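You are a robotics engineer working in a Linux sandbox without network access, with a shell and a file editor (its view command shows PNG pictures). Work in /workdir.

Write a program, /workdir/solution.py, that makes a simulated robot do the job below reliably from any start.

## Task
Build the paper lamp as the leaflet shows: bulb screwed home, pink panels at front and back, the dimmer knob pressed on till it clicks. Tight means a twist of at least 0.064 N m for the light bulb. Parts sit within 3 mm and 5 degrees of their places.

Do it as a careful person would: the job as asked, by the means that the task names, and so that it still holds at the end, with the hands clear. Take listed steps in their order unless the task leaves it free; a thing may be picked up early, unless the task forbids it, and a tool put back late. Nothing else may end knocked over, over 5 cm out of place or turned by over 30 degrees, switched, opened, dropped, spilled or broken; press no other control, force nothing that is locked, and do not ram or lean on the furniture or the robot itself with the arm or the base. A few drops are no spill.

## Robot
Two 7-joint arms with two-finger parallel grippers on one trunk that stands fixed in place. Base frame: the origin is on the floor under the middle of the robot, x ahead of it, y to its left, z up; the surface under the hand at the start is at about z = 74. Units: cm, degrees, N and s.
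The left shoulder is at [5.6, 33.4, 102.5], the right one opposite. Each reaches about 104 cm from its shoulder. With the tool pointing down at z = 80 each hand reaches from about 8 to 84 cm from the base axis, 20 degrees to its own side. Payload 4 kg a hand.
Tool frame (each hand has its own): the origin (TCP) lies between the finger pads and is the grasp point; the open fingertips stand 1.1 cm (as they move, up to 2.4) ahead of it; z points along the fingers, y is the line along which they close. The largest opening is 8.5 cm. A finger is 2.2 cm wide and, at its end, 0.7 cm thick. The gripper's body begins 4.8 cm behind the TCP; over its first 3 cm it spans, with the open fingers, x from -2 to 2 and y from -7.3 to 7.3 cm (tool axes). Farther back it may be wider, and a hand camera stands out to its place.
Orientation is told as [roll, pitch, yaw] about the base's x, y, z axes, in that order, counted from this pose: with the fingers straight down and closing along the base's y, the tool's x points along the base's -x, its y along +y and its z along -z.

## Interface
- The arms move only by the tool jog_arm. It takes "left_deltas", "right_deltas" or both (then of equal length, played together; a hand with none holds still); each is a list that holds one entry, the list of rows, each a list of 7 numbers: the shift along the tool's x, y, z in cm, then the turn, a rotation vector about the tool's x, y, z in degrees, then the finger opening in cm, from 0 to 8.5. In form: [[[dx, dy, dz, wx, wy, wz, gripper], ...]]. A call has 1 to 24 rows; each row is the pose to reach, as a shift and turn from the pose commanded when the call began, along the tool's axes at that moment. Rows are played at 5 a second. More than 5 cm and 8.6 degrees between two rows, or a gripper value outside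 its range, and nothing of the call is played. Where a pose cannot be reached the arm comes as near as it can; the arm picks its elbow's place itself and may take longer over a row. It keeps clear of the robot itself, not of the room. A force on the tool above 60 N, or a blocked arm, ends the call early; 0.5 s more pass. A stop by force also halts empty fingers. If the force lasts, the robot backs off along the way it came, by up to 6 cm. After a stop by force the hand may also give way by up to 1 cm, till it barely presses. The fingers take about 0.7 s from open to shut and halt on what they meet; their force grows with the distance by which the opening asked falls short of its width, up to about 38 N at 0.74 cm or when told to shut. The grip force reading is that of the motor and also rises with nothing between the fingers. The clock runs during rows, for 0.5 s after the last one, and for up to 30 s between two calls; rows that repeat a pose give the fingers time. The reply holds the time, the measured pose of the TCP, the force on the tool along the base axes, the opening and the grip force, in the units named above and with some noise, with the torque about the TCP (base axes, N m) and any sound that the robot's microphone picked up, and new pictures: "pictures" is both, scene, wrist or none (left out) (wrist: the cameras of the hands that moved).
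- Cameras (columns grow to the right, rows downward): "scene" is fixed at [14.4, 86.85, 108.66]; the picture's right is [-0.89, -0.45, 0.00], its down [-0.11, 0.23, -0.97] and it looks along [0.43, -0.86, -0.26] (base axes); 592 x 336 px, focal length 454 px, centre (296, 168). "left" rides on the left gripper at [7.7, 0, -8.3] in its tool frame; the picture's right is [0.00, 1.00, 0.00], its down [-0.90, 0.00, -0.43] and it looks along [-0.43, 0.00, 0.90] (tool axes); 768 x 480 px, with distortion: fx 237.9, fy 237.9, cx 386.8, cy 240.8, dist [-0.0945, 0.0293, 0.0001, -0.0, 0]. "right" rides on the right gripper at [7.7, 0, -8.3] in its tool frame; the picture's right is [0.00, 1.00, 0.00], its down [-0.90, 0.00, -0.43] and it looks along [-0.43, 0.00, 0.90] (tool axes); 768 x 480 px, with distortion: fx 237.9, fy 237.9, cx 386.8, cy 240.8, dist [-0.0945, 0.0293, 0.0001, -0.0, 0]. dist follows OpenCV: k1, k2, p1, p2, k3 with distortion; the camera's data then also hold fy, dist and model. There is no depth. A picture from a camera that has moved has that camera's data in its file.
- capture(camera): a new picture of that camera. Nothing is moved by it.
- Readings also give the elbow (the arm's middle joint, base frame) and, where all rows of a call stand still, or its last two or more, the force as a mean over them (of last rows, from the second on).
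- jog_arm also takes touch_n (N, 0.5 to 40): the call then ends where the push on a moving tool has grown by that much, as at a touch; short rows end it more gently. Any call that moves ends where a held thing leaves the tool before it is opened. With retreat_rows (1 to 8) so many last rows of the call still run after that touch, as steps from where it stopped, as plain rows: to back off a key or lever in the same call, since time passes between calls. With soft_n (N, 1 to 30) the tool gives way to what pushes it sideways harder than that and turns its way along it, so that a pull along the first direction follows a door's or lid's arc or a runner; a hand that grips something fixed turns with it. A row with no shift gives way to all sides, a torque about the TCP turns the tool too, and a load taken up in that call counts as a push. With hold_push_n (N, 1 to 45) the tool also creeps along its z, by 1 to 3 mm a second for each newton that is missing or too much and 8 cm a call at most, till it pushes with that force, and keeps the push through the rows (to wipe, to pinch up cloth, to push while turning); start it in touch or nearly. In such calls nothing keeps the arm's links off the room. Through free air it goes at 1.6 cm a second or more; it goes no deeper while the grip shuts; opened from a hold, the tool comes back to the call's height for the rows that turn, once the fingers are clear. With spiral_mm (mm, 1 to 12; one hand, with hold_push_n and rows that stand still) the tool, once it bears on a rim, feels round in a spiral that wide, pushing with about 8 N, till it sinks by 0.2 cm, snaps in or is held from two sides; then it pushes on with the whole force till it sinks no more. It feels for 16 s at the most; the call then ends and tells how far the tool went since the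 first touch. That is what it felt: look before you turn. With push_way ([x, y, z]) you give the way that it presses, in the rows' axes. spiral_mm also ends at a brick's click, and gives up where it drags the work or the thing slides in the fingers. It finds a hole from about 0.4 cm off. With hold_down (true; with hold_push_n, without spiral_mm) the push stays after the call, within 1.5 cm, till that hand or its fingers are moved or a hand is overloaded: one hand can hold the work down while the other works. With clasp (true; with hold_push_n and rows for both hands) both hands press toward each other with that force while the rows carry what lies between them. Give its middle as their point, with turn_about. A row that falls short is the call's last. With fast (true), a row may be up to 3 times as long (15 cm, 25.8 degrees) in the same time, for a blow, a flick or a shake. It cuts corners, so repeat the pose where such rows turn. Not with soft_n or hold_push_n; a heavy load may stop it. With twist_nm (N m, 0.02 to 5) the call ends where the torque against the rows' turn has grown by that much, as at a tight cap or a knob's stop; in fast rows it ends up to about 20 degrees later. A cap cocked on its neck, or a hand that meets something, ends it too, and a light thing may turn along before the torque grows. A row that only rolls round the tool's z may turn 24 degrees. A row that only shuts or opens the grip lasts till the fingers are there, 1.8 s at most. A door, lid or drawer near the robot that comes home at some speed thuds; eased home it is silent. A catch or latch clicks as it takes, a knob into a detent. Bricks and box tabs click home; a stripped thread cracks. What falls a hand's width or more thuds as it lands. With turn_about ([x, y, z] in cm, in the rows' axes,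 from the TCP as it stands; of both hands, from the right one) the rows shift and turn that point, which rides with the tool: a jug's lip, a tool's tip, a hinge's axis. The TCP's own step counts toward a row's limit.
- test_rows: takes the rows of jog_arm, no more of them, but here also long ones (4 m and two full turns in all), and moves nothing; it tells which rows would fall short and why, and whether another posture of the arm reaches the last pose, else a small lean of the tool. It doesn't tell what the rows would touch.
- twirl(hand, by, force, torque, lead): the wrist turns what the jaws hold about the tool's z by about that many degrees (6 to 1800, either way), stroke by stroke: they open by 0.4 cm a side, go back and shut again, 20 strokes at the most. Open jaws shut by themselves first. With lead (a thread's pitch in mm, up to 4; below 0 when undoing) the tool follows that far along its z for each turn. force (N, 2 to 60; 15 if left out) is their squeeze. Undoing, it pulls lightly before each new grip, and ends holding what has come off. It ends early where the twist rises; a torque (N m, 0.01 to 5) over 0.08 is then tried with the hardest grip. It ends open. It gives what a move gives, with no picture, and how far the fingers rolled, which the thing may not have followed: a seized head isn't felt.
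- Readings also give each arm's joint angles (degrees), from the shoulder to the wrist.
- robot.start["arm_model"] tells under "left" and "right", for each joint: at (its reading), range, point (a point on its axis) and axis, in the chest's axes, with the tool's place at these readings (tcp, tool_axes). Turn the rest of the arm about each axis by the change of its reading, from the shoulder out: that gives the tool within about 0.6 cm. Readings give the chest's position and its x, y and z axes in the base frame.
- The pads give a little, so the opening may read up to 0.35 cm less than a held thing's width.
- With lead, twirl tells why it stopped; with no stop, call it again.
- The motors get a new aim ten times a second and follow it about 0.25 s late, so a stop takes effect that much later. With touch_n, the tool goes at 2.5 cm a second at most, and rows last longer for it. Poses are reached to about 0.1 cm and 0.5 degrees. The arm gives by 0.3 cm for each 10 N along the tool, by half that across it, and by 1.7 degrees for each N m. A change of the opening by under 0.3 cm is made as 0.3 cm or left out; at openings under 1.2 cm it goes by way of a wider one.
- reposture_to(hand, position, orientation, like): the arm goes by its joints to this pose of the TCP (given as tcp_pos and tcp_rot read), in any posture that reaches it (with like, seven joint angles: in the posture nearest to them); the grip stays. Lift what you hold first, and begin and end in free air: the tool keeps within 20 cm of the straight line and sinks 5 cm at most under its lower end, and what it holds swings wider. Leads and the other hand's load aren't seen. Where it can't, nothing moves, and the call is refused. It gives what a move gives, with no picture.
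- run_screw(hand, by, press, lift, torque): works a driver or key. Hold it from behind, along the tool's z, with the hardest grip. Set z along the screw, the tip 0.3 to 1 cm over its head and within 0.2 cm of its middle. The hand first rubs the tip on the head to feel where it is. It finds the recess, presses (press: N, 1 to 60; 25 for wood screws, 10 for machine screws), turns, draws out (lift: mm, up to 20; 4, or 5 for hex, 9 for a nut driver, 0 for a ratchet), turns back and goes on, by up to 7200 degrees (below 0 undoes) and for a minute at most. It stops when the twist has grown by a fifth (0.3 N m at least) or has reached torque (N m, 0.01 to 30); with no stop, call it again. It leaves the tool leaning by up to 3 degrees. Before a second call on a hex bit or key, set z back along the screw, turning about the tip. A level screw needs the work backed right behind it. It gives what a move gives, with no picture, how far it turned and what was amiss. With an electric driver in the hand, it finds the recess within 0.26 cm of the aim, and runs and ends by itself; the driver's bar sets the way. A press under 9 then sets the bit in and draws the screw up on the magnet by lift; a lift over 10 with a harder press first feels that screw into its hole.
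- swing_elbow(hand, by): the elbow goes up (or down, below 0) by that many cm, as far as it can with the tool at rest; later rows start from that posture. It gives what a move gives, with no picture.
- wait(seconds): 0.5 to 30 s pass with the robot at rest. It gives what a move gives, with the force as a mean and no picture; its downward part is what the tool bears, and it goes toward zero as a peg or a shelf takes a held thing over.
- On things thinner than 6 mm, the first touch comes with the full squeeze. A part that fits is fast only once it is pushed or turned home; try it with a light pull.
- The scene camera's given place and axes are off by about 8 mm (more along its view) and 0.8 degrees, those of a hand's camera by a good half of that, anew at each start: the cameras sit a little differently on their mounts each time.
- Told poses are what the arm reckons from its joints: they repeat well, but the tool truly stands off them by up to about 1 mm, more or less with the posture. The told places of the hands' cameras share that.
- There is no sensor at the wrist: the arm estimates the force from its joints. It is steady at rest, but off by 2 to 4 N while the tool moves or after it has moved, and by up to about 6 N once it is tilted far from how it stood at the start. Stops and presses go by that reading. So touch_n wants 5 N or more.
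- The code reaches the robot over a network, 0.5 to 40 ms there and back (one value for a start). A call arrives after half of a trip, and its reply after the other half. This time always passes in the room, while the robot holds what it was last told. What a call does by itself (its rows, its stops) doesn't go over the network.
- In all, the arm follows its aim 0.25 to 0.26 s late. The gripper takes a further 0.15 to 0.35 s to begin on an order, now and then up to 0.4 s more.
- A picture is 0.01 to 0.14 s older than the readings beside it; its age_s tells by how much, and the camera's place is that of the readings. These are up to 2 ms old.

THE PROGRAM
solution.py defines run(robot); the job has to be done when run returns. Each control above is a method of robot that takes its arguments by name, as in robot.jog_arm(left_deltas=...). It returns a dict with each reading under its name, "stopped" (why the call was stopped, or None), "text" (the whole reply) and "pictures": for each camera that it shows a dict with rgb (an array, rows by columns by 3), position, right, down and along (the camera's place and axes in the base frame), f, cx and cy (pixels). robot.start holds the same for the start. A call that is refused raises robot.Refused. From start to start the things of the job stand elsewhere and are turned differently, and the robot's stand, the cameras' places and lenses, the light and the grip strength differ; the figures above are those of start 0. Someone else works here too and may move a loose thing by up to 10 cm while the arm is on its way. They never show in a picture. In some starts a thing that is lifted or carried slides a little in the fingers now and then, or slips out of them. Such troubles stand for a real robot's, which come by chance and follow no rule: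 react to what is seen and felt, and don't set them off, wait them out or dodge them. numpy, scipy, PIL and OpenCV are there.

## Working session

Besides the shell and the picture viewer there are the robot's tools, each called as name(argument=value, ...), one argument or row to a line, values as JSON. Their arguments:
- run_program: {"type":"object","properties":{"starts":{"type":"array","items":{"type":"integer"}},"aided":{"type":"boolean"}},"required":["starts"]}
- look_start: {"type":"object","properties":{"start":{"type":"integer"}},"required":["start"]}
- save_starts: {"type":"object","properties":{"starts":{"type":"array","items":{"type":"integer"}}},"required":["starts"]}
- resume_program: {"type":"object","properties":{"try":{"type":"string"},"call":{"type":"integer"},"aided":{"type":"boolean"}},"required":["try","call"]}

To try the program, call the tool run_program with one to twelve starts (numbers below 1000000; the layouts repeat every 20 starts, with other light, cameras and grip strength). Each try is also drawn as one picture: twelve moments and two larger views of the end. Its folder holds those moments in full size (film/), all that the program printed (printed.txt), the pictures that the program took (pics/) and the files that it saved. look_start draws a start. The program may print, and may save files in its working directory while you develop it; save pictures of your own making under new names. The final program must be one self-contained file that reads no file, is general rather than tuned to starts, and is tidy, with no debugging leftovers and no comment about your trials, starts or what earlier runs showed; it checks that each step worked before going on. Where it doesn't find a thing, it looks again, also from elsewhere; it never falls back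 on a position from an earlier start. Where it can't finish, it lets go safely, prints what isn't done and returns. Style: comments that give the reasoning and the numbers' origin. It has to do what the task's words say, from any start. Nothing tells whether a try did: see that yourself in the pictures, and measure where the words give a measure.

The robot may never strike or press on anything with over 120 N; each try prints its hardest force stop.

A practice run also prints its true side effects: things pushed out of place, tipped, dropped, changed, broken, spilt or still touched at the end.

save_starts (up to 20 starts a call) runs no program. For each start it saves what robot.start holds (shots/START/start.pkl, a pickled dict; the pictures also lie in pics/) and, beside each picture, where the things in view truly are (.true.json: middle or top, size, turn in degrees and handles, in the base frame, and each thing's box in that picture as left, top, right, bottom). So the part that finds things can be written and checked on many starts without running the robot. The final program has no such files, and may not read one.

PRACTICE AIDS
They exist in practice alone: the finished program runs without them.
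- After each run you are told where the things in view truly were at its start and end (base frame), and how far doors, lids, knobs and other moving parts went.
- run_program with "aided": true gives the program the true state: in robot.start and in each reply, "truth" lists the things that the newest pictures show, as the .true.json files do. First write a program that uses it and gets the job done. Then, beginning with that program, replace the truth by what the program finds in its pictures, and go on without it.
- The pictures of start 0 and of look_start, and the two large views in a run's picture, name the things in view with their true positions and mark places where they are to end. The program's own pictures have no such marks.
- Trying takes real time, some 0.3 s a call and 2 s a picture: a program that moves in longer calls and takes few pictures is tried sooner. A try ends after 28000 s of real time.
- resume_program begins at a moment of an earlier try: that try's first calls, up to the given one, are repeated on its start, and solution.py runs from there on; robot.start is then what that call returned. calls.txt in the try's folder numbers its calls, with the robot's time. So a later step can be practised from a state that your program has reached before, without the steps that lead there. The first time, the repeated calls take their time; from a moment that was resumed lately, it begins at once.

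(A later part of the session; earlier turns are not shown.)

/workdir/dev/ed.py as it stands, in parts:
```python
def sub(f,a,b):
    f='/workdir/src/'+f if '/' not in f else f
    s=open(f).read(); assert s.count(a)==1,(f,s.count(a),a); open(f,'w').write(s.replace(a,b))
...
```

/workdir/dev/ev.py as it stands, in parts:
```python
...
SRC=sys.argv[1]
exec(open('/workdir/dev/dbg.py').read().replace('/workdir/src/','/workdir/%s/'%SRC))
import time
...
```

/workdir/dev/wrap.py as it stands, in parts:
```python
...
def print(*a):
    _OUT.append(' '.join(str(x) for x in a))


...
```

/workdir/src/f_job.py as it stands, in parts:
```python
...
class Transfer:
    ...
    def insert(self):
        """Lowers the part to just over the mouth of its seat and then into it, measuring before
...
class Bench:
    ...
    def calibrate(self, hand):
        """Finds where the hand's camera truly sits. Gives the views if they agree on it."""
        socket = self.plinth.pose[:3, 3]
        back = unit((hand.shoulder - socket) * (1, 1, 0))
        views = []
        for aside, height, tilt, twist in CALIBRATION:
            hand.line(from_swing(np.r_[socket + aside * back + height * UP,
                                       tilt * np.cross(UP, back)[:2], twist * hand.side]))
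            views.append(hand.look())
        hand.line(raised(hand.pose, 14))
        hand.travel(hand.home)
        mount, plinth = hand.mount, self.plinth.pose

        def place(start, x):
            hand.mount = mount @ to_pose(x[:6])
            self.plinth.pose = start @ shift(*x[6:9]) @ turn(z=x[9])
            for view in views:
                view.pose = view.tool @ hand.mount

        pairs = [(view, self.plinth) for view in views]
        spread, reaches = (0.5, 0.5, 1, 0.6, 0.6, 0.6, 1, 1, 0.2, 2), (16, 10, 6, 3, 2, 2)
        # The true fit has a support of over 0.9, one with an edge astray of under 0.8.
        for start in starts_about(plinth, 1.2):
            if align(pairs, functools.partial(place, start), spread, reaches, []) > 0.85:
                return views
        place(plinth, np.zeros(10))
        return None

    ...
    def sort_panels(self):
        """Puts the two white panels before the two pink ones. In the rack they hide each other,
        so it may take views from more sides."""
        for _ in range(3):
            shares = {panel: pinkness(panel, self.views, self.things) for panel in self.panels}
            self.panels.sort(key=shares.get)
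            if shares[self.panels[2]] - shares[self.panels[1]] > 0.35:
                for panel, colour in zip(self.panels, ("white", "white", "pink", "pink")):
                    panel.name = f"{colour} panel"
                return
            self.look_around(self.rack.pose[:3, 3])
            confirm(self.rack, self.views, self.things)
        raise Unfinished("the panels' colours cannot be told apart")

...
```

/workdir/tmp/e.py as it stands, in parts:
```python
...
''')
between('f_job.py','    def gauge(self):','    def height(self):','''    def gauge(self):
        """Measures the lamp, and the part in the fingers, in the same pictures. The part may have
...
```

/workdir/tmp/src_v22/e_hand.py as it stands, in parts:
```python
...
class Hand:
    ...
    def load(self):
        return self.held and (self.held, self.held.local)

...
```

```bash
cd /workdir && python - <<'E'
import sys;sys.path.insert(0,'/workdir/dev')
from ed import *
sub('f_job.py','one with an edge astray of under 0.8.','one with an edge astray of up to 0.83.')
sub('f_job.py','spread, reaches, []) > 0.85','spread, reaches, []) > 0.87')
sub('f_job.py','shares[self.panels[1]] > 0.35','shares[self.panels[1]] > 0.28')
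E
(GAIN=1.3 python dev/ev.py src '027*' > tmp/ev_a.txt 2>&1 &) ; GAIN=1.3 timeout 575 python dev/ev.py src '036*' > tmp/ev_new.txt 2>&1; sleep 15; sed -e 's/  */ /g' -e 's/plinth.*|//' tmp/ev_a.txt tmp/ev_new.txt; dev/mk.sh dev/wrap.py; awk 'length>100' src/*.py
python - <<'E'
import pickle,numpy as np
D=pickle.load(open('/workdir/tmp/col.pkl','rb'))
R=[(n,c,*np.round([d['table'][1],np.log(d['table'][0]/d['table'][1]),np.log(d['table'][2]/d['table'][1]),nz],2)) for n,c,d,nz,_ in D]
for k,nm in ((2,'bright'),(3,'red'),(4,'blue'),(5,'noise')):
    S=sorted(R,key=lambda r:r[k]);print(nm,[(r[0],r[1],float(r[k])) for r in S[:6]],[(r[0],r[1],float(r[k])) for r in S[-6:]])
E
```

```text
027_start220  pl 0.1/0.99 ho 0.1/0.97 ra 0.1/0.99[0. 0.72] fr 0.1/0.98 li 0.1/1.00 bu 0.1/0.98 kn 0.1/1.00 12s
027_start222  pl 0.1/0.99 ho 0.4/0.98 ra 0.1/0.98[0. 0.44] fr 0.2/0.99 li 0.1/0.99 bu 0.2/1.00 kn 0.1/0.95 13s
027_start223  pl 0.1/0.98 ho 0.1/0.80 ra 0.2/1.00[0. 0.46] fr 0.6/0.96 li 0.1/1.00 bulb stands kn 0.2/0.95 13s
027_start226  pl 0.0/0.97 ho 0.1/0.90 ra 0.0/0.99[0. 0.76] fr 0.2/0.97 li 0.1/1.00 bu 0.1/0.97 kn 0.1/0.84 13s
027_start229  pl 0.1/0.98 ho 0.2/0.99 ra 0.1/0.98[0. 0.71] fr 0.1/1.00 li 0.1/1.00 bu 0.1/0.98 kn 0.2/0.93 14s
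027_start230  pl 0.0/0.98 ho 0.1/0.99 ra 0.0/1.00[0. 0.72] fr 0.1/1.00 li 0.2/1.00 bu 0.2/1.00 kn 0.0/0.97 13s
027_start231  pl 0.1/0.99 ho 0.1/0.99 ra 0.2/0.98[0. 0.69] fr 0.1/1.00 li 0.2/0.99 bu 0.1/1.00 kn 0.1/0.45 12s
027_start233  pl 0.0/1.00 ho 0.1/0.94 ra 0.1/0.98[0. 0.74] fr 0.1/0.99 li 0.0/1.00 bu 0.1/0.98 kn 0.1/0.95 14s
027_start234  pl 0.0/0.99 ho 0.0/0.99 ra 0.1/1.00[0. 0.41] fr 0.1/0.98 li 0.0/1.00 bu 0.1/1.00 kn 0.1/0.97 13s
027_start235  pl 0.1/0.99 ho 0.2/1.00 ra 0.1/0.97[0. 0.5] fr 0.2/1.00 li 0.1/1.00 bu 0.1/0.98 kn 0.7/1.00 14s
027_start238  pl 0.1/0.98 ho 0.1/0.95 ra 0.0/0.95[0. 0.54] fr 0.1/0.95 li 0.1/1.00 bu 0.1/0.98 kn 0.4/1.00 15s
027_start239  pl 0.1/0.98 ho 0.2/1.00 ra 0.1/0.98[0. 0.43] fr 0.2/0.99 li 0.1/1.00 bu 0.2/0.97 kn 0.2/1.00 16s
036_start222  pl 0.1/0.99 ho 0.2/0.98 ra 0.1/0.98[0. 0.36] fr 0.1/1.00 li 0.1/1.00 bu 0.1/1.00 kn 0.0/0.91 13s
036_start5002  pl 0.1/0.99 ho 0.1/0.98 ra 0.1/1.00[0. 0.58] fr 0.1/0.98 li 0.1/0.99 bu 0.1/1.00 kn 0.3/0.92 13s
036_start5029  pl 0.0/0.99 ho 0.1/1.00 ra 0.1/1.00[0. 0.75] fr 0.2/0.98 li 0.1/1.00 bu 0.0/0.98 kn 0.1/0.93 13s
036_start5037  pl 0.0/0.99 ho 0.0/0.94 ra 0.0/0.97[0. 0.69] fr 0.3/0.99 li 0.0/1.00 bu 0.1/1.00 kn 0.1/0.92 13s
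036_start5048  pl 0.1/0.98 ho 0.1/0.99 ra 0.1/1.00[0. 0.78] fr 0.1/0.91 li 0.1/1.00 bu 0.2/1.00 kn 0.2/0.95 15s
036_start5071  pl 0.1/0.96 ho 0.1/0.87 ra 0.1/0.99[0. 0.61] fr 0.0/1.00 li MISSED bu 0.1/0.98 kn 0.4/0.97 15s
036_start5079  pl 0.1/0.99 ho 0.1/1.00 ra 0.2/0.99[0. 0.46] fr 0.3/0.99 li 0.1/1.00 bu 0.2/1.00 kn 0.2/0.93 15s
036_start5121  pl 0.0/0.99 ho 0.2/0.89 ra 0.0/1.00[0. 0.32] fr 0.1/1.00 li 0.1/1.00 bu 0.2/1.00 kn 0.0/0.84 14s
036_start5124  1s
036_start5142  pl 0.0/0.99 ho 0.3/0.99 ra 0.1/1.00[0. 0.56] fr 0.2/0.98 li 0.1/0.99 bu 0.2/1.00 kn 0.1/0.89 17s
036_start5151  pl 0.0/1.00 ho 0.1/0.97 ra 0.0/0.99[0. 0.84] fr 0.0/1.00 li 0.1/1.00 bu 0.0/1.00 kn 0.2/1.00 15s
036_start5152  pl 0.0/0.99 ho 0.3/0.83 ra 0.1/0.84[0. 0.78] fr 0.1/0.98 li 0.1/0.99 bu 0.1/1.00 kn 0.4/1.00 18s
1914 solution.py
bright [(19, 'l', 94.37999725341797), (5048, 'r', 95.05000305175781), (5048, 'l', 96.5), (5142, 'r', 96.63999938964844), (5001, 'r', 97.94000244140625), (5110, 'l', 98.68000030517578)] [(5031, 'r', 148.3300018310547), (5033, 'r', 149.4600067138672), (5005, 'r', 149.5), (2, 'r', 155.11000061035156), (5121, 'r', 157.0), (5071, 'l', 159.92999267578125)]
red [(5, 'l', -0.3199999928474426), (5144, 'l', -0.3199999928474426), (5152, 'l', -0.3199999928474426), (5027, 'l', -0.30000001192092896), (5099, 'r', -0.30000001192092896), (5113, 'l', -0.30000001192092896)] [(5046, 'r', -0.12999999523162842), (5051, 'r', -0.11999999731779099), (5029, 'r', -0.10999999940395355), (5037, 'r', -0.07000000029802322), (5079, 'l', -0.07000000029802322), (222, 'r', 0.07999999821186066)]
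blue [(222, 'r', -0.3499999940395355), (5079, 'l', -0.3100000023841858), (5037, 'r', -0.30000001192092896), (5029, 'r', -0.27000001072883606), (4, 'l', -0.25999999046325684), (17, 'r', -0.25999999046325684)] [(5117, 'r', -0.14000000059604645), (5133, 'r', -0.14000000059604645), (5, 'l', -0.12999999523162842), (5027, 'l', -0.12999999523162842), (5153, 'l', -0.12999999523162842), (0, 'l', -0.10000000149011612)]
noise [(5008, 'r', 0.8299999833106995), (5156, 'r', 0.8299999833106995), (4, 'l', 0.8600000143051147), (5103, 'l', 0.8600000143051147), (5137, 'r', 0.8700000047683716), (5154, 'r', 0.8700000047683716)] [(5061, 'l', 2.869999885559082), (5081, 'r', 2.940000057220459), (5035, 'l', 2.9800000190734863), (5015, 'l', 3.009999990463257), (5002, 'r', 3.0799999237060547), (5079, 'l', 3.0899999141693115)]
```

run_program(
  starts=[5071,5124,5123,5005,5033,5144,5027,5015,5035,5110,5046,5156],
  aided=true,
)

```text
start 5071: the program ran to its end; ended at 1020 s after 791 calls; force stops 0; side effects: none; picture: runs/037_start5071/film.png
truly, at the start (base frame, cm): grooved post middle [67.7, 31.3, 83.2], turned -80.0 degrees; grooved post middle [68.6, 26.2, 83.2], turned -80.0 degrees; grooved post middle [69.5, 21.1, 83.2], turned -80.0 degrees; grooved post middle [70.4, 15.9, 83.2], turned -80.0 degrees; pink lamp panel middle [64.9, -23.0, 81.5], turned 7.0 degrees; white lamp panel middle [65.5, -27.9, 81.5], turned 7.0 degrees; pink lamp panel middle [66.1, -32.5, 81.5], turned 7.0 degrees; white lamp panel middle [66.8, -37.4, 81.5], turned 7.0 degrees; top frame middle [49.1, 9.9, 74.6], turned 100.0 degrees; lamp lid middle [44.8, 24.6, 75.6], turned -6.0 degrees; light bulb middle [69.7, 3.4, 75.4], turned -168.0 degrees; dimmer knob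 middle [43.7, -21.4, 74.8], turned -168.0 degrees; lamp plinth middle [55.9, -10.0, 76.2], turned -90.0 degrees; panel holder middle [65.8, -30.2, 75.3], turned -83.0 degrees; post holder middle [69.5, 21.0, 75.1], turned -80.0 degrees; lamp leaflet middle [89.9, -15.1, 87.3], turned -89.0 degrees
truly, at the end (base frame, cm): grooved post middle [52.8, -4.7, 83.6], turned -90.0 degrees; grooved post middle [52.7, -15.1, 83.6], turned -1.0 degrees; grooved post middle [63.2, -4.8, 83.6], turned -1.0 degrees; grooved post middle [63.1, -15.2, 83.6], turned 0.0 degrees; pink lamp panel middle [52.7, -9.9, 83.5], turned 89.0 degrees; white lamp panel middle [57.9, -15.1, 83.5], turned -1.0 degrees; top frame middle [57.9, -10.0, 91.2], turned 90.0 degrees; lamp lid middle [58.0, -10.0, 92.7], turned -91.0 degrees; dimmer knob middle [48.7, -9.9, 77.5], turned 144.0 degrees; panel holder middle [65.8, -30.2, 75.3], turned -84.0 degrees; post holder middle [69.5, 21.0, 75.1], turned -80.0 degrees; lamp plinth middle [55.9, -9.9, 76.2], turned -91.0 degrees
The lamp is built.
calls 791 pictures 139 real 1568 cpu 90

start 5124: the program ran to its end; ended at 968 s after 753 calls; force stops 0; side effects: none; picture: runs/037_start5124/film.png
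truly, at the start (base frame, cm): grooved post middle [67.4, 28.9, 83.2], turned -89.0 degrees; grooved post middle [67.5, 23.7, 83.2], turned -89.0 degrees; grooved post middle [67.7, 18.5, 83.2], turned -89.0 degrees; grooved post middle [67.8, 13.3, 83.2], turned -89.0 degrees; pink lamp panel middle [60.9, -20.6, 81.5], turned -6.0 degrees; white lamp panel middle [60.4, -25.6, 81.5], turned -6.0 degrees; pink lamp panel middle [59.9, -30.1, 81.5], turned -6.0 degrees; white lamp panel middle [59.3, -35.1, 81.5], turned -6.0 degrees; top frame middle [41.1, 13.8, 74.6], turned -12.0 degrees; lamp lid middle [45.6, 36.8, 75.6], turned -148.0 degrees; light bulb middle [56.5, 10.1, 75.4], turned -171.0 degrees; dimmer knob middle [47.7, -20.6, 74.8], turned -152.0 degrees; lamp plinth middle [50.9, -5.0, 76.2], turned -90.0 degrees; panel holder middle [60.1, -27.9, 75.3], turned -96.0 degrees; post holder middle [67.7, 18.4, 75.1], turned -89.0 degrees; lamp leaflet middle [85.4, -2.0, 87.3], turned -92.0 degrees
truly, at the end (base frame, cm): grooved post middle [47.7, 0.2, 83.6], turned -89.0 degrees; grooved post middle [47.7, -10.2, 83.6], turned 0.0 degrees; grooved post middle [58.1, 0.2, 83.6], turned 0.0 degrees; grooved post middle [58.1, -10.2, 83.6], turned -179.0 degrees; white lamp panel middle [52.9, -10.3, 83.5], turned 0.0 degrees; pink lamp panel middle [47.7, -5.0, 83.5], turned 90.0 degrees; white lamp panel middle [52.9, 0.2, 83.5], turned 0.0 degrees; top frame middle [52.9, -5.1, 91.2], turned 90.0 degrees; lamp lid middle [53.0, -5.1, 92.7], turned -90.0 degrees; dimmer knob middle [43.7, -5.0, 77.5], turned 160.0 degrees; panel holder middle [60.1, -28.0, 75.3], turned -95.0 degrees; post holder middle [67.7, 18.4, 75.1], turned -89.0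 degrees; lamp plinth middle [50.9, -5.0, 76.2], turned -90.0 degrees
The lamp is built.
calls 753 pictures 136 real 1484 cpu 93

start 5123: the program ran to its end; ended at 931 s after 729 calls; force stops 0; side effects: none; picture: runs/037_start5123/film.png
truly, at the start (base frame, cm): grooved post middle [67.1, 26.2, 83.2], turned -88.0 degrees; grooved post middle [67.2, 21.0, 83.2], turned -88.0 degrees; grooved post middle [67.4, 15.8, 83.2], turned -88.0 degrees; grooved post middle [67.6, 10.6, 83.2], turned -88.0 degrees; pink lamp panel middle [65.1, -31.8, 81.5], turned -24.0 degrees; white lamp panel middle [63.1, -36.3, 81.5], turned -24.0 degrees; pink lamp panel middle [61.2, -40.5, 81.5], turned -24.0 degrees; white lamp panel middle [59.2, -45.1, 81.5], turned -24.0 degrees; top frame middle [40.2, 11.0, 74.6], turned 5.0 degrees; lamp lid middle [54.4, 29.5, 75.6], turned -153.0 degrees; light bulb middle [67.8, 5.0, 77.7], turned -88.0 degrees; dimmer knob middle [38.6, -26.6, 74.8], turned -23.0 degrees; lamp plinth middle [50.9, -10.0, 76.2], turned -90.0 degrees; post holder middle [67.4, 15.7, 75.1], turned -88.0 degrees; panel holder middle [62.1, -38.4, 75.3], turned -114.0 degrees; lamp leaflet middle [85.1, -0.2, 87.3], turned -95.0 degrees
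truly, at the end (base frame, cm): grooved post middle [47.7, -4.8, 83.6], turned -90.0 degrees; grooved post middle [47.7, -15.2, 83.6], turned 0.0 degrees; grooved post middle [58.1, -4.8, 83.6], turned 0.0 degrees; grooved post middle [58.2, -15.2, 83.6], turned 180.0 degrees; pink lamp panel middle [47.8, -10.0, 83.5], turned 90.0 degrees; white lamp panel middle [52.9, -15.2, 83.5], turned 0.0 degrees; white lamp panel middle [53.0, -4.9, 83.5], turned 0.0 degrees; top frame middle [52.9, -10.1, 91.2], turned 0.0 degrees; lamp lid middle [52.9, -10.1, 92.7], turned 90.0 degrees; dimmer knob middle [43.7, -10.0, 77.5], turned -112.0 degrees; panel holder middle [62.1, -38.5, 75.3], turned -113.0 degrees; lamp plinth middle [50.9, -10.0, 76.2], turned -90.0 degrees; post holder middle [67.4, 15.7, 75.1], turned -88.0 degrees
The lamp is built.
calls 729 pictures 128 real 1418 cpu 67

start 5005: the program ran to its end; ended at 907 s after 705 calls; force stops 0; side effects: none; picture: runs/037_start5005/film.png
truly, at the start (base frame, cm): grooved post middle [66.8, 27.1, 83.2], turned -94.0 degrees; grooved post middle [66.5, 21.9, 83.2], turned -94.0 degrees; grooved post middle [66.1, 16.8, 83.2], turned -94.0 degrees; grooved post middle [65.8, 11.6, 83.2], turned -94.0 degrees; pink lamp panel middle [53.8, -26.6, 81.5], turned 10.0 degrees; white lamp panel middle [54.7, -31.6, 81.5], turned 10.0 degrees; pink lamp panel middle [55.5, -36.1, 81.5], turned 10.0 degrees; white lamp panel middle [56.4, -41.0, 81.5], turned 10.0 degrees; top frame middle [43.7, 13.7, 74.6], turned -121.0 degrees; lamp lid middle [55.1, 38.9, 75.6], turned -112.0 degrees; light bulb middle [65.4, 6.0, 77.7], turned -94.0 degrees; dimmer knob middle [42.7, -24.1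, 74.8], turned 112.0 degrees; lamp plinth middle [50.9, -10.0, 76.2], turned -90.0 degrees; lamp leaflet middle [77.6, -22.0, 87.3], turned -82.0 degrees; panel holder middle [55.1, -33.8, 75.3], turned -80.0 degrees; post holder middle [66.1, 16.7, 75.1], turned -94.0 degrees
truly, at the end (base frame, cm): grooved post middle [47.7, -4.8, 83.6], turned -90.0 degrees; grooved post middle [47.6, -15.2, 83.6], turned 0.0 degrees; grooved post middle [58.1, -4.8, 83.6], turned -1.0 degrees; grooved post middle [58.1, -15.2, 83.6], turned -180.0 degrees; pink lamp panel middle [47.7, -10.0, 83.5], turned 89.0 degrees; white lamp panel middle [52.8, -15.2, 83.5], turned 0.0 degrees; top frame middle [52.9, -10.0, 91.2], turned -90.0 degrees; lamp lid middle [52.9, -10.0, 92.8], turned 90.0 degrees; dimmer knob middle [43.7, -10.0, 77.5], turned 23.0 degrees; panel holder middle [55.0, -33.8, 75.3], turned -80.0 degrees; lamp plinth middle [50.9, -10.0, 76.2], turned -90.0 degrees; lamp leaflet middle [77.6, -22.0, 87.3], turned -82.0 degrees; post holder middle [66.1, 16.7, 75.1], turned -94.0 degrees
The lamp is built.
calls 705 pictures 128 real 1381 cpu 67

start 5033: the program ran to its end; ended at 171 s after 115 calls; force stops 0; side effects: none; picture: runs/037_start5033/film.png
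truly, at the start (base frame, cm): grooved post middle [63.7, 31.6, 83.2], turned -88.0 degrees; grooved post middle [63.8, 26.4, 83.2], turned -88.0 degrees; grooved post middle [64.0, 21.2, 83.2], turned -88.0 degrees; grooved post middle [64.1, 16.0, 83.2], turned -88.0 degrees; pink lamp panel middle [58.2, -26.6, 81.5], turned 27.0 degrees; white lamp panel middle [60.4, -31.1, 81.5], turned 27.0 degrees; pink lamp panel middle [62.5, -35.1, 81.5], turned 27.0 degrees; white lamp panel middle [64.8, -39.6, 81.5], turned 27.0 degrees; top frame middle [46.4, 21.1, 74.6], turned 116.0 degrees; lamp lid middle [49.5, 38.2, 75.6], turned -174.0 degrees; light bulb middle [51.7, 8.0, 75.4], turned -167.0 degrees; dimmer knob middle [39.5, -18.5, 74.8], turned -153.0 degrees; lamp plinth middle [50.9, -5.0, 76.2], turned -90.0 degrees; panel holder middle [61.5, -33.1, 75.3], turned -63.0 degrees; post holder middle [64.0, 21.1, 75.1], turned -88.0 degrees; lamp leaflet middle [84.8, -10.7, 87.3], turned -89.0 degrees
truly, at the end (base frame, cm): grooved post middle [63.7, 31.6, 83.2], turned -88.0 degrees; grooved post middle [63.8, 26.4, 83.2], turned -88.0 degrees; grooved post middle [64.0, 21.2, 83.2], turned -88.0 degrees; grooved post middle [64.1, 16.0, 83.2], turned -88.0 degrees; pink lamp panel middle [58.2, -26.6, 81.5], turned 27.0 degrees; white lamp panel middle [60.4, -31.1, 81.5], turned 27.0 degrees; pink lamp panel middle [62.5, -35.1, 81.5], turned 27.0 degrees; white lamp panel middle [64.8, -39.6, 81.5], turned 27.0 degrees; top frame middle [46.4, 21.2, 74.6], turned 116.0 degrees; lamp lid middle [49.5, 38.2, 75.6], turned -174.0 degrees; light bulb middle [53.8, 15.6, 75.4], turned 114.0 degrees; dimmer knob middle [39.5, -18.5, 74.8], turned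 -153.0 degrees; panel holder middle [61.5, -33.1, 75.3], turned -63.0 degrees; post holder middle [64.0, 21.1, 75.1], turned -88.0 degrees; lamp plinth middle [50.9, -5.0, 76.2], turned -90.0 degrees
Setback: the bulb slipped out of the fingers.
Stopped: neither hand has a clear way with the bulb. Not done: bulb, knob, posts, white panels, pink panels, top frame, lid.
calls 115 pictures 22 real 251 cpu 42

start 5144: the program ran to its end; ended at 1073 s after 819 calls; force stops 0; side effects: none; picture: runs/037_start5144/film.png
truly, at the start (base frame, cm): grooved post middle [67.4, 28.9, 83.2], turned -88.0 degrees; grooved post middle [67.5, 23.7, 83.2], turned -88.0 degrees; grooved post middle [67.7, 18.5, 83.2], turned -88.0 degrees; grooved post middle [67.8, 13.3, 83.2], turned -88.0 degrees; pink lamp panel middle [60.9, -20.6, 81.5], turned -6.0 degrees; white lamp panel middle [60.4, -25.6, 81.5], turned -6.0 degrees; pink lamp panel middle [59.9, -30.1, 81.5], turned -6.0 degrees; white lamp panel middle [59.3, -35.1, 81.5], turned -6.0 degrees; top frame middle [41.1, 13.8, 74.6], turned -12.0 degrees; lamp lid middle [45.6, 36.8, 75.6], turned -148.0 degrees; light bulb middle [56.5, 10.2, 75.4], turned -171.0 degrees; dimmer knob middle [47.7, -20.5, 74.8], turned -152.0 degrees; lamp plinth middle [50.9, -5.0, 76.2], turned -90.0 degrees; panel holder middle [60.1, -27.8, 75.3], turned -96.0 degrees; post holder middle [67.7, 18.4, 75.1], turned -88.0 degrees
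truly, at the end (base frame, cm): grooved post middle [47.8, 0.3, 83.6], turned -90.0 degrees; grooved post middle [47.7, -10.1, 83.6], turned -1.0 degrees; grooved post middle [58.1, 0.2, 83.6], turned -1.0 degrees; grooved post middle [58.1, -10.2, 83.6], turned 180.0 degrees; pink lamp panel middle [47.8, -5.0, 83.5], turned 90.0 degrees; white lamp panel middle [52.9, -10.1, 83.5], turned 0.0 degrees; top frame middle [53.0, -5.0, 91.2], turned 90.0 degrees; lamp lid middle [53.0, -5.0, 92.8], turned -90.0 degrees; dimmer knob middle [43.7, -4.9, 77.5], turned 164.0 degrees; panel holder middle [60.1, -28.0, 75.3], turned -95.0 degrees; post holder middle [67.7, 18.4, 75.1], turned -89.0 degrees; lamp plinth middle [50.9, -4.9, 76.2], turned -90.0 degrees
Setback: the lid is not where it was.
The lamp is built.
calls 819 pictures 145 real 1606 cpu 93

start 5027: the program ran to its end; ended at 1018 s after 780 calls; force stops 0; side effects: none; picture: runs/037_start5027/film.png
truly, at the start (base frame, cm): grooved post middle [60.6, 33.0, 83.2], turned -89.0 degrees; grooved post middle [60.7, 27.8, 83.2], turned -89.0 degrees; grooved post middle [60.7, 22.6, 83.2], turned -89.0 degrees; grooved post middle [60.8, 17.4, 83.2], turned -89.0 degrees; pink lamp panel middle [50.3, -24.1, 81.5], turned 15.0 degrees; white lamp panel middle [51.6, -28.9, 81.5], turned 15.0 degrees; pink lamp panel middle [52.9, -33.3, 81.5], turned 15.0 degrees; white lamp panel middle [54.2, -38.1, 81.5], turned 15.0 degrees; top frame middle [40.5, 20.9, 74.6], turned 168.0 degrees; lamp lid middle [40.5, 40.4, 75.6], turned 10.0 degrees; light bulb middle [51.9, 20.3, 75.4], turned -145.0 degrees; dimmer knob middle [39.9, -19.6, 74.8], turned -92.0 degrees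; lamp plinth middle [50.9, 0.0, 76.2], turned -90.0 degrees; post holder middle [60.7, 22.5, 75.1], turned -89.0 degrees; panel holder middle [52.2, -31.1, 75.3], turned -75.0 degrees; lamp leaflet middle [83.8, -3.4, 87.3], turned -91.0 degrees
truly, at the end (base frame, cm): grooved post middle [47.7, 5.2, 83.6], turned -91.0 degrees; grooved post middle [47.7, -5.2, 83.6], turned 0.0 degrees; grooved post middle [58.1, 5.2, 83.6], turned -1.0 degrees; grooved post middle [58.1, -5.2, 83.6], turned 0.0 degrees; pink lamp panel middle [47.7, 0.0, 83.5], turned 90.0 degrees; white lamp panel middle [52.8, -5.2, 83.5], turned 1.0 degrees; top frame middle [52.9, 0.0, 91.2], turned -90.0 degrees; lamp lid middle [53.0, 0.0, 92.7], turned 180.0 degrees; dimmer knob middle [43.7, 0.0, 77.5], turned 170.0 degrees; panel holder middle [52.2, -31.0, 75.3], turned -74.0 degrees; post holder middle [60.7, 22.5, 75.1], turned -89.0 degrees
The lamp is built.
calls 780 pictures 142 real 1506 cpu 93

start 5015: the program ran to its end; ended at 1097 s after 851 calls; force stops 0; side effects: none; picture: runs/037_start5015/film.png
truly, at the start (base frame, cm): grooved post middle [62.8, 40.3, 83.2], turned -97.0 degrees; grooved post middle [62.2, 35.1, 83.2], turned -97.0 degrees; grooved post middle [61.6, 30.0, 83.2], turned -97.0 degrees; grooved post middle [61.0, 24.8, 83.2], turned -97.0 degrees; pink lamp panel middle [56.0, -16.1, 81.5], turned -4.0 degrees; white lamp panel middle [55.6, -21.1, 81.5], turned -4.0 degrees; pink lamp panel middle [55.3, -25.7, 81.5], turned -4.0 degrees; white lamp panel middle [54.9, -30.6, 81.5], turned -4.0 degrees; top frame middle [38.0, 18.8, 74.6], turned 7.0 degrees; lamp lid middle [31.9, 40.1, 75.6], turned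 36.0 degrees; light bulb middle [49.3, 17.2, 75.4], turned 140.0 degrees; dimmer knob middle [34.5, -13.7, 74.8], turned 174.0 degrees; lamp plinth middle [45.9, 0.0, 76.2], turned -90.0 degrees; post holder middle [61.6, 29.9, 75.1], turned -97.0 degrees
truly, at the end (base frame, cm): grooved post middle [42.8, 5.2, 83.6], turned -89.0 degrees; grooved post middle [42.7, -5.2, 83.6], turned -1.0 degrees; grooved post middle [53.2, 5.1, 83.6], turned -1.0 degrees; grooved post middle [53.1, -5.3, 83.6], turned -1.0 degrees; pink lamp panel middle [42.8, 0.0, 83.5], turned 89.0 degrees; white lamp panel middle [48.0, 5.2, 83.5], turned -1.0 degrees; top frame middle [47.9, 0.0, 91.2], turned 89.0 degrees; lamp lid middle [48.0, -0.1, 92.7], turned 179.0 degrees; dimmer knob middle [38.7, 0.1, 77.5], turned -97.0 degrees; post holder middle [61.6, 29.9, 75.1], turned -97.0 degrees; panel holder middle [55.4, -23.4, 75.3], turned -94.0 degrees; lamp leaflet middle [76.4, -13.4, 87.3], turned -93.0 degrees
Setback: the top frame slipped out of the fingers.
Setback: the top frame slipped out of the fingers.
The lamp is built.
calls 851 pictures 149 real 1632 cpu 103

start 5035: the program ran to its end; ended at 1291 s after 975 calls; force stops 0; side effects: none; picture: runs/037_start5035/film.png
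truly, at the start (base frame, cm): grooved post middle [62.8, 40.3, 83.2], turned -97.0 degrees; grooved post middle [62.2, 35.1, 83.2], turned -97.0 degrees; grooved post middle [61.6, 30.0, 83.2], turned -97.0 degrees; grooved post middle [61.0, 24.8, 83.2], turned -97.0 degrees; pink lamp panel middle [56.0, -16.1, 81.5], turned -4.0 degrees; white lamp panel middle [55.6, -21.1, 81.5], turned -4.0 degrees; pink lamp panel middle [55.3, -25.7, 81.5], turned -4.0 degrees; white lamp panel middle [54.9, -30.6, 81.5], turned -4.0 degrees; top frame middle [38.0, 18.8, 74.6], turned 7.0 degrees; lamp lid middle [31.9, 40.1, 75.6], turned 36.0 degrees; light bulb middle [49.3, 17.2, 75.4], turned 140.0 degrees; dimmer knob middle [34.5, -13.7, 74.8], turned 174.0 degrees; post holder middle [61.6, 29.9, 75.1], turned -97.0 degrees; lamp plinth middle [45.9, 0.0, 76.2], turned -90.0 degrees; panel holder middle [55.4, -23.4, 75.3], turned -94.0 degrees; beige kit box middle [81.9, 52.0, 77.5], turned -87.0 degrees
truly, at the end (base frame, cm): grooved post middle [53.1, -5.2, 83.6], turned -1.0 degrees; grooved post middle [42.7, 5.2, 83.6], turned -89.0 degrees; grooved post middle [42.7, -5.2, 83.6], turned -1.0 degrees; grooved post middle [53.2, 5.2, 83.6], turned 0.0 degrees; pink lamp panel middle [42.8, 0.0, 83.5], turned 90.0 degrees; white lamp panel middle [47.9, -5.2, 83.5], turned 0.0 degrees; white lamp panel middle [48.0, 5.2, 83.5], turned 0.0 degrees; top frame middle [47.9, 0.0, 91.2], turned 90.0 degrees; lamp lid middle [48.0, 0.1, 92.7], turned 180.0 degrees; dimmer knob middle [38.7, 0.0, 77.5], turned -96.0 degrees; panel holder middle [55.4, -23.3, 75.3], turned -95.0 degrees; post holder middle [61.6, 29.9, 75.1], turned -97.0 degrees; lamp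 leaflet middle [76.4, -13.4, 87.3], turned -93.0 degrees
Setback: the knob is not where it was.
Setback: the fingers missed the post.
Setback: the post slipped out of the fingers.
The lamp is built.
calls 975 pictures 169 real 1820 cpu 145

start 5110: the program ran to its end; ended at 904 s after 690 calls; force stops 0; side effects: none; picture: runs/037_start5110/film.png
truly, at the start (base frame, cm): grooved post middle [67.0, 26.4, 83.2], turned -87.0 degrees; grooved post middle [67.2, 21.2, 83.2], turned -87.0 degrees; grooved post middle [67.4, 16.0, 83.2], turned -87.0 degrees; grooved post middle [67.7, 10.8, 83.2], turned -87.0 degrees; pink lamp panel middle [59.5, -23.9, 81.5], turned -10.0 degrees; white lamp panel middle [58.6, -28.8, 81.5], turned -10.0 degrees; pink lamp panel middle [57.8, -33.3, 81.5], turned -10.0 degrees; white lamp panel middle [57.0, -38.2, 81.5], turned -10.0 degrees; top frame middle [37.4, 17.7, 74.6], turned -175.0 degrees; lamp lid middle [43.1, 33.6, 75.6], turned 80.0 degrees; light bulb middle [55.8, 15.9, 75.4], turned 85.0 degrees; dimmer knob middle [45.1, -12.8, 74.8], turned 49.0 degrees; lamp plinth middle [50.9, 0.0, 76.2], turned -90.0 degrees; post holder middle [67.4, 15.9, 75.1], turned -87.0 degrees; panel holder middle [58.2, -31.1, 75.3], turned -100.0 degrees
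truly, at the end (base frame, cm): grooved post middle [47.7, 5.2, 83.6], turned -90.0 degrees; grooved post middle [47.7, -5.2, 83.6], turned 0.0 degrees; grooved post middle [58.1, 5.2, 83.6], turned -1.0 degrees; grooved post middle [58.1, -5.2, 83.6], turned 1.0 degrees; pink lamp panel middle [47.7, 0.1, 83.5], turned 90.0 degrees; white lamp panel middle [52.9, 5.3, 83.5], turned 0.0 degrees; top frame middle [52.9, 0.0, 91.2], turned -90.0 degrees; lamp lid middle [52.9, 0.0, 92.7], turned -90.0 degrees; dimmer knob middle [43.7, 0.0, 77.5], turned -37.0 degrees; panel holder middle [58.2, -31.2, 75.3], turned -99.0 degrees; post holder middle [67.4, 15.9, 75.1], turned -87.0 degrees
The lamp is built.
calls 690 pictures 128 real 1415 cpu 71

start 5046: the program ran to its end; ended at 863 s after 683 calls; force stops 0; side effects: none; picture: runs/037_start5046/film.png
truly, at the start (base frame, cm): grooved post middle [58.2, 21.4, 83.2], turned -84.0 degrees; grooved post middle [58.8, 16.2, 83.2], turned -84.0 degrees; grooved post middle [59.3, 11.1, 83.2], turned -84.0 degrees; grooved post middle [59.9, 5.9, 83.2], turned -84.0 degrees; pink lamp panel middle [54.2, -30.6, 81.5], turned -4.0 degrees; white lamp panel middle [53.9, -35.6, 81.5], turned -4.0 degrees; pink lamp panel middle [53.6, -40.1, 81.5], turned -4.0 degrees; white lamp panel middle [53.3, -45.1, 81.5], turned -4.0 degrees; top frame middle [37.5, 3.0, 74.6], turned -168.0 degrees; lamp lid middle [46.1, 28.0, 75.6], turned 7.0 degrees; light bulb middle [60.2, -8.5, 75.4], turned 64.0 degrees; dimmer knob middle [31.6, -30.1, 74.8], turned 103.0 degrees; post holder middle [59.4, 11.0, 75.1], turned -84.0 degrees; lamp plinth middle [45.9, -15.0, 76.2], turned -90.0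 degrees; panel holder middle [53.8, -37.9, 75.3], turned -94.0 degrees; lamp leaflet middle [77.1, -14.4, 87.3], turned -89.0 degrees
truly, at the end (base frame, cm): grooved post middle [42.8, -9.8, 83.6], turned -91.0 degrees; grooved post middle [42.6, -20.2, 83.6], turned 179.0 degrees; grooved post middle [53.2, -9.9, 83.6], turned -1.0 degrees; grooved post middle [53.0, -20.3, 83.6], turned 179.0 degrees; pink lamp panel middle [42.7, -15.0, 83.5], turned 89.0 degrees; white lamp panel middle [47.8, -20.3, 83.5], turned -1.0 degrees; white lamp panel middle [47.9, -9.9, 83.5], turned -1.0 degrees; top frame middle [47.9, -15.1, 91.2], turned 179.0 degrees; lamp lid middle [47.9, -15.2, 92.7], turned -91.0 degrees; dimmer knob middle [38.7, -14.9, 77.5], turned 13.0 degrees; panel holder middle [53.8, -37.7, 75.3], turned -93.0 degrees; lamp plinth middle [45.9, -15.0, 76.2], turned -91.0 degrees; post holder middle [59.4, 11.0, 75.1], turned -84.0 degrees; lamp leaflet middle [77.1, -14.4, 87.3], turned -89.0 degrees; beige kit box middle [81.9, 37.0, 77.5], turned -87.0 degrees
The lamp is built.
calls 683 pictures 128 real 1328 cpu 65

start 5156: the program ran to its end; ended at 928 s after 730 calls; force stops 0; side effects: none; picture: runs/037_start5156/film.png
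truly, at the start (base frame, cm): grooved post middle [68.0, 24.8, 83.2], turned -94.0 degrees; grooved post middle [67.6, 19.6, 83.2], turned -94.0 degrees; grooved post middle [67.3, 14.4, 83.2], turned -94.0 degrees; grooved post middle [66.9, 9.2, 83.2], turned -94.0 degrees; pink lamp panel middle [60.7, -20.6, 81.5], turned -3.0 degrees; white lamp panel middle [60.4, -25.6, 81.5], turned -3.0 degrees; pink lamp panel middle [60.1, -30.1, 81.5], turned -3.0 degrees; white lamp panel middle [59.8, -35.1, 81.5], turned -3.0 degrees; top frame middle [41.1, 21.6, 74.6], turned -156.0 degrees; lamp lid middle [48.7, 43.4, 75.6], turned 157.0 degrees; light bulb middle [56.8, 14.0, 75.4], turned -40.0 degrees; dimmer knob middle [33.9, -14.4, 74.8], turned 146.0 degrees; lamp plinth middle [50.9, 0.0, 76.2], turned -90.0 degrees; panel holder middle [60.2, -27.8, 75.3], turned -93.0 degrees; post holder middle [67.3, 14.3, 75.1], turned -94.0 degrees
truly, at the end (base frame, cm): grooved post middle [47.7, 5.2, 83.6], turned -90.0 degrees; grooved post middle [47.7, -5.2, 83.6], turned 0.0 degrees; grooved post middle [58.1, 5.2, 83.6], turned -1.0 degrees; grooved post middle [58.1, -5.2, 83.6], turned -179.0 degrees; pink lamp panel middle [47.7, 0.0, 83.5], turned 90.0 degrees; white lamp panel middle [52.9, -5.2, 83.5], turned 0.0 degrees; top frame middle [53.0, 0.0, 91.2], turned -90.0 degrees; lamp lid middle [53.0, 0.0, 92.7], turned -180.0 degrees; dimmer knob middle [43.7, 0.0, 77.5], turned -123.0 degrees; panel holder middle [60.2, -27.9, 75.3], turned -94.0 degrees; post holder middle [67.3, 14.3, 75.1], turned -94.0 degrees
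The lamp is built.
calls 730 pictures 134 real 1458 cpu 71
```

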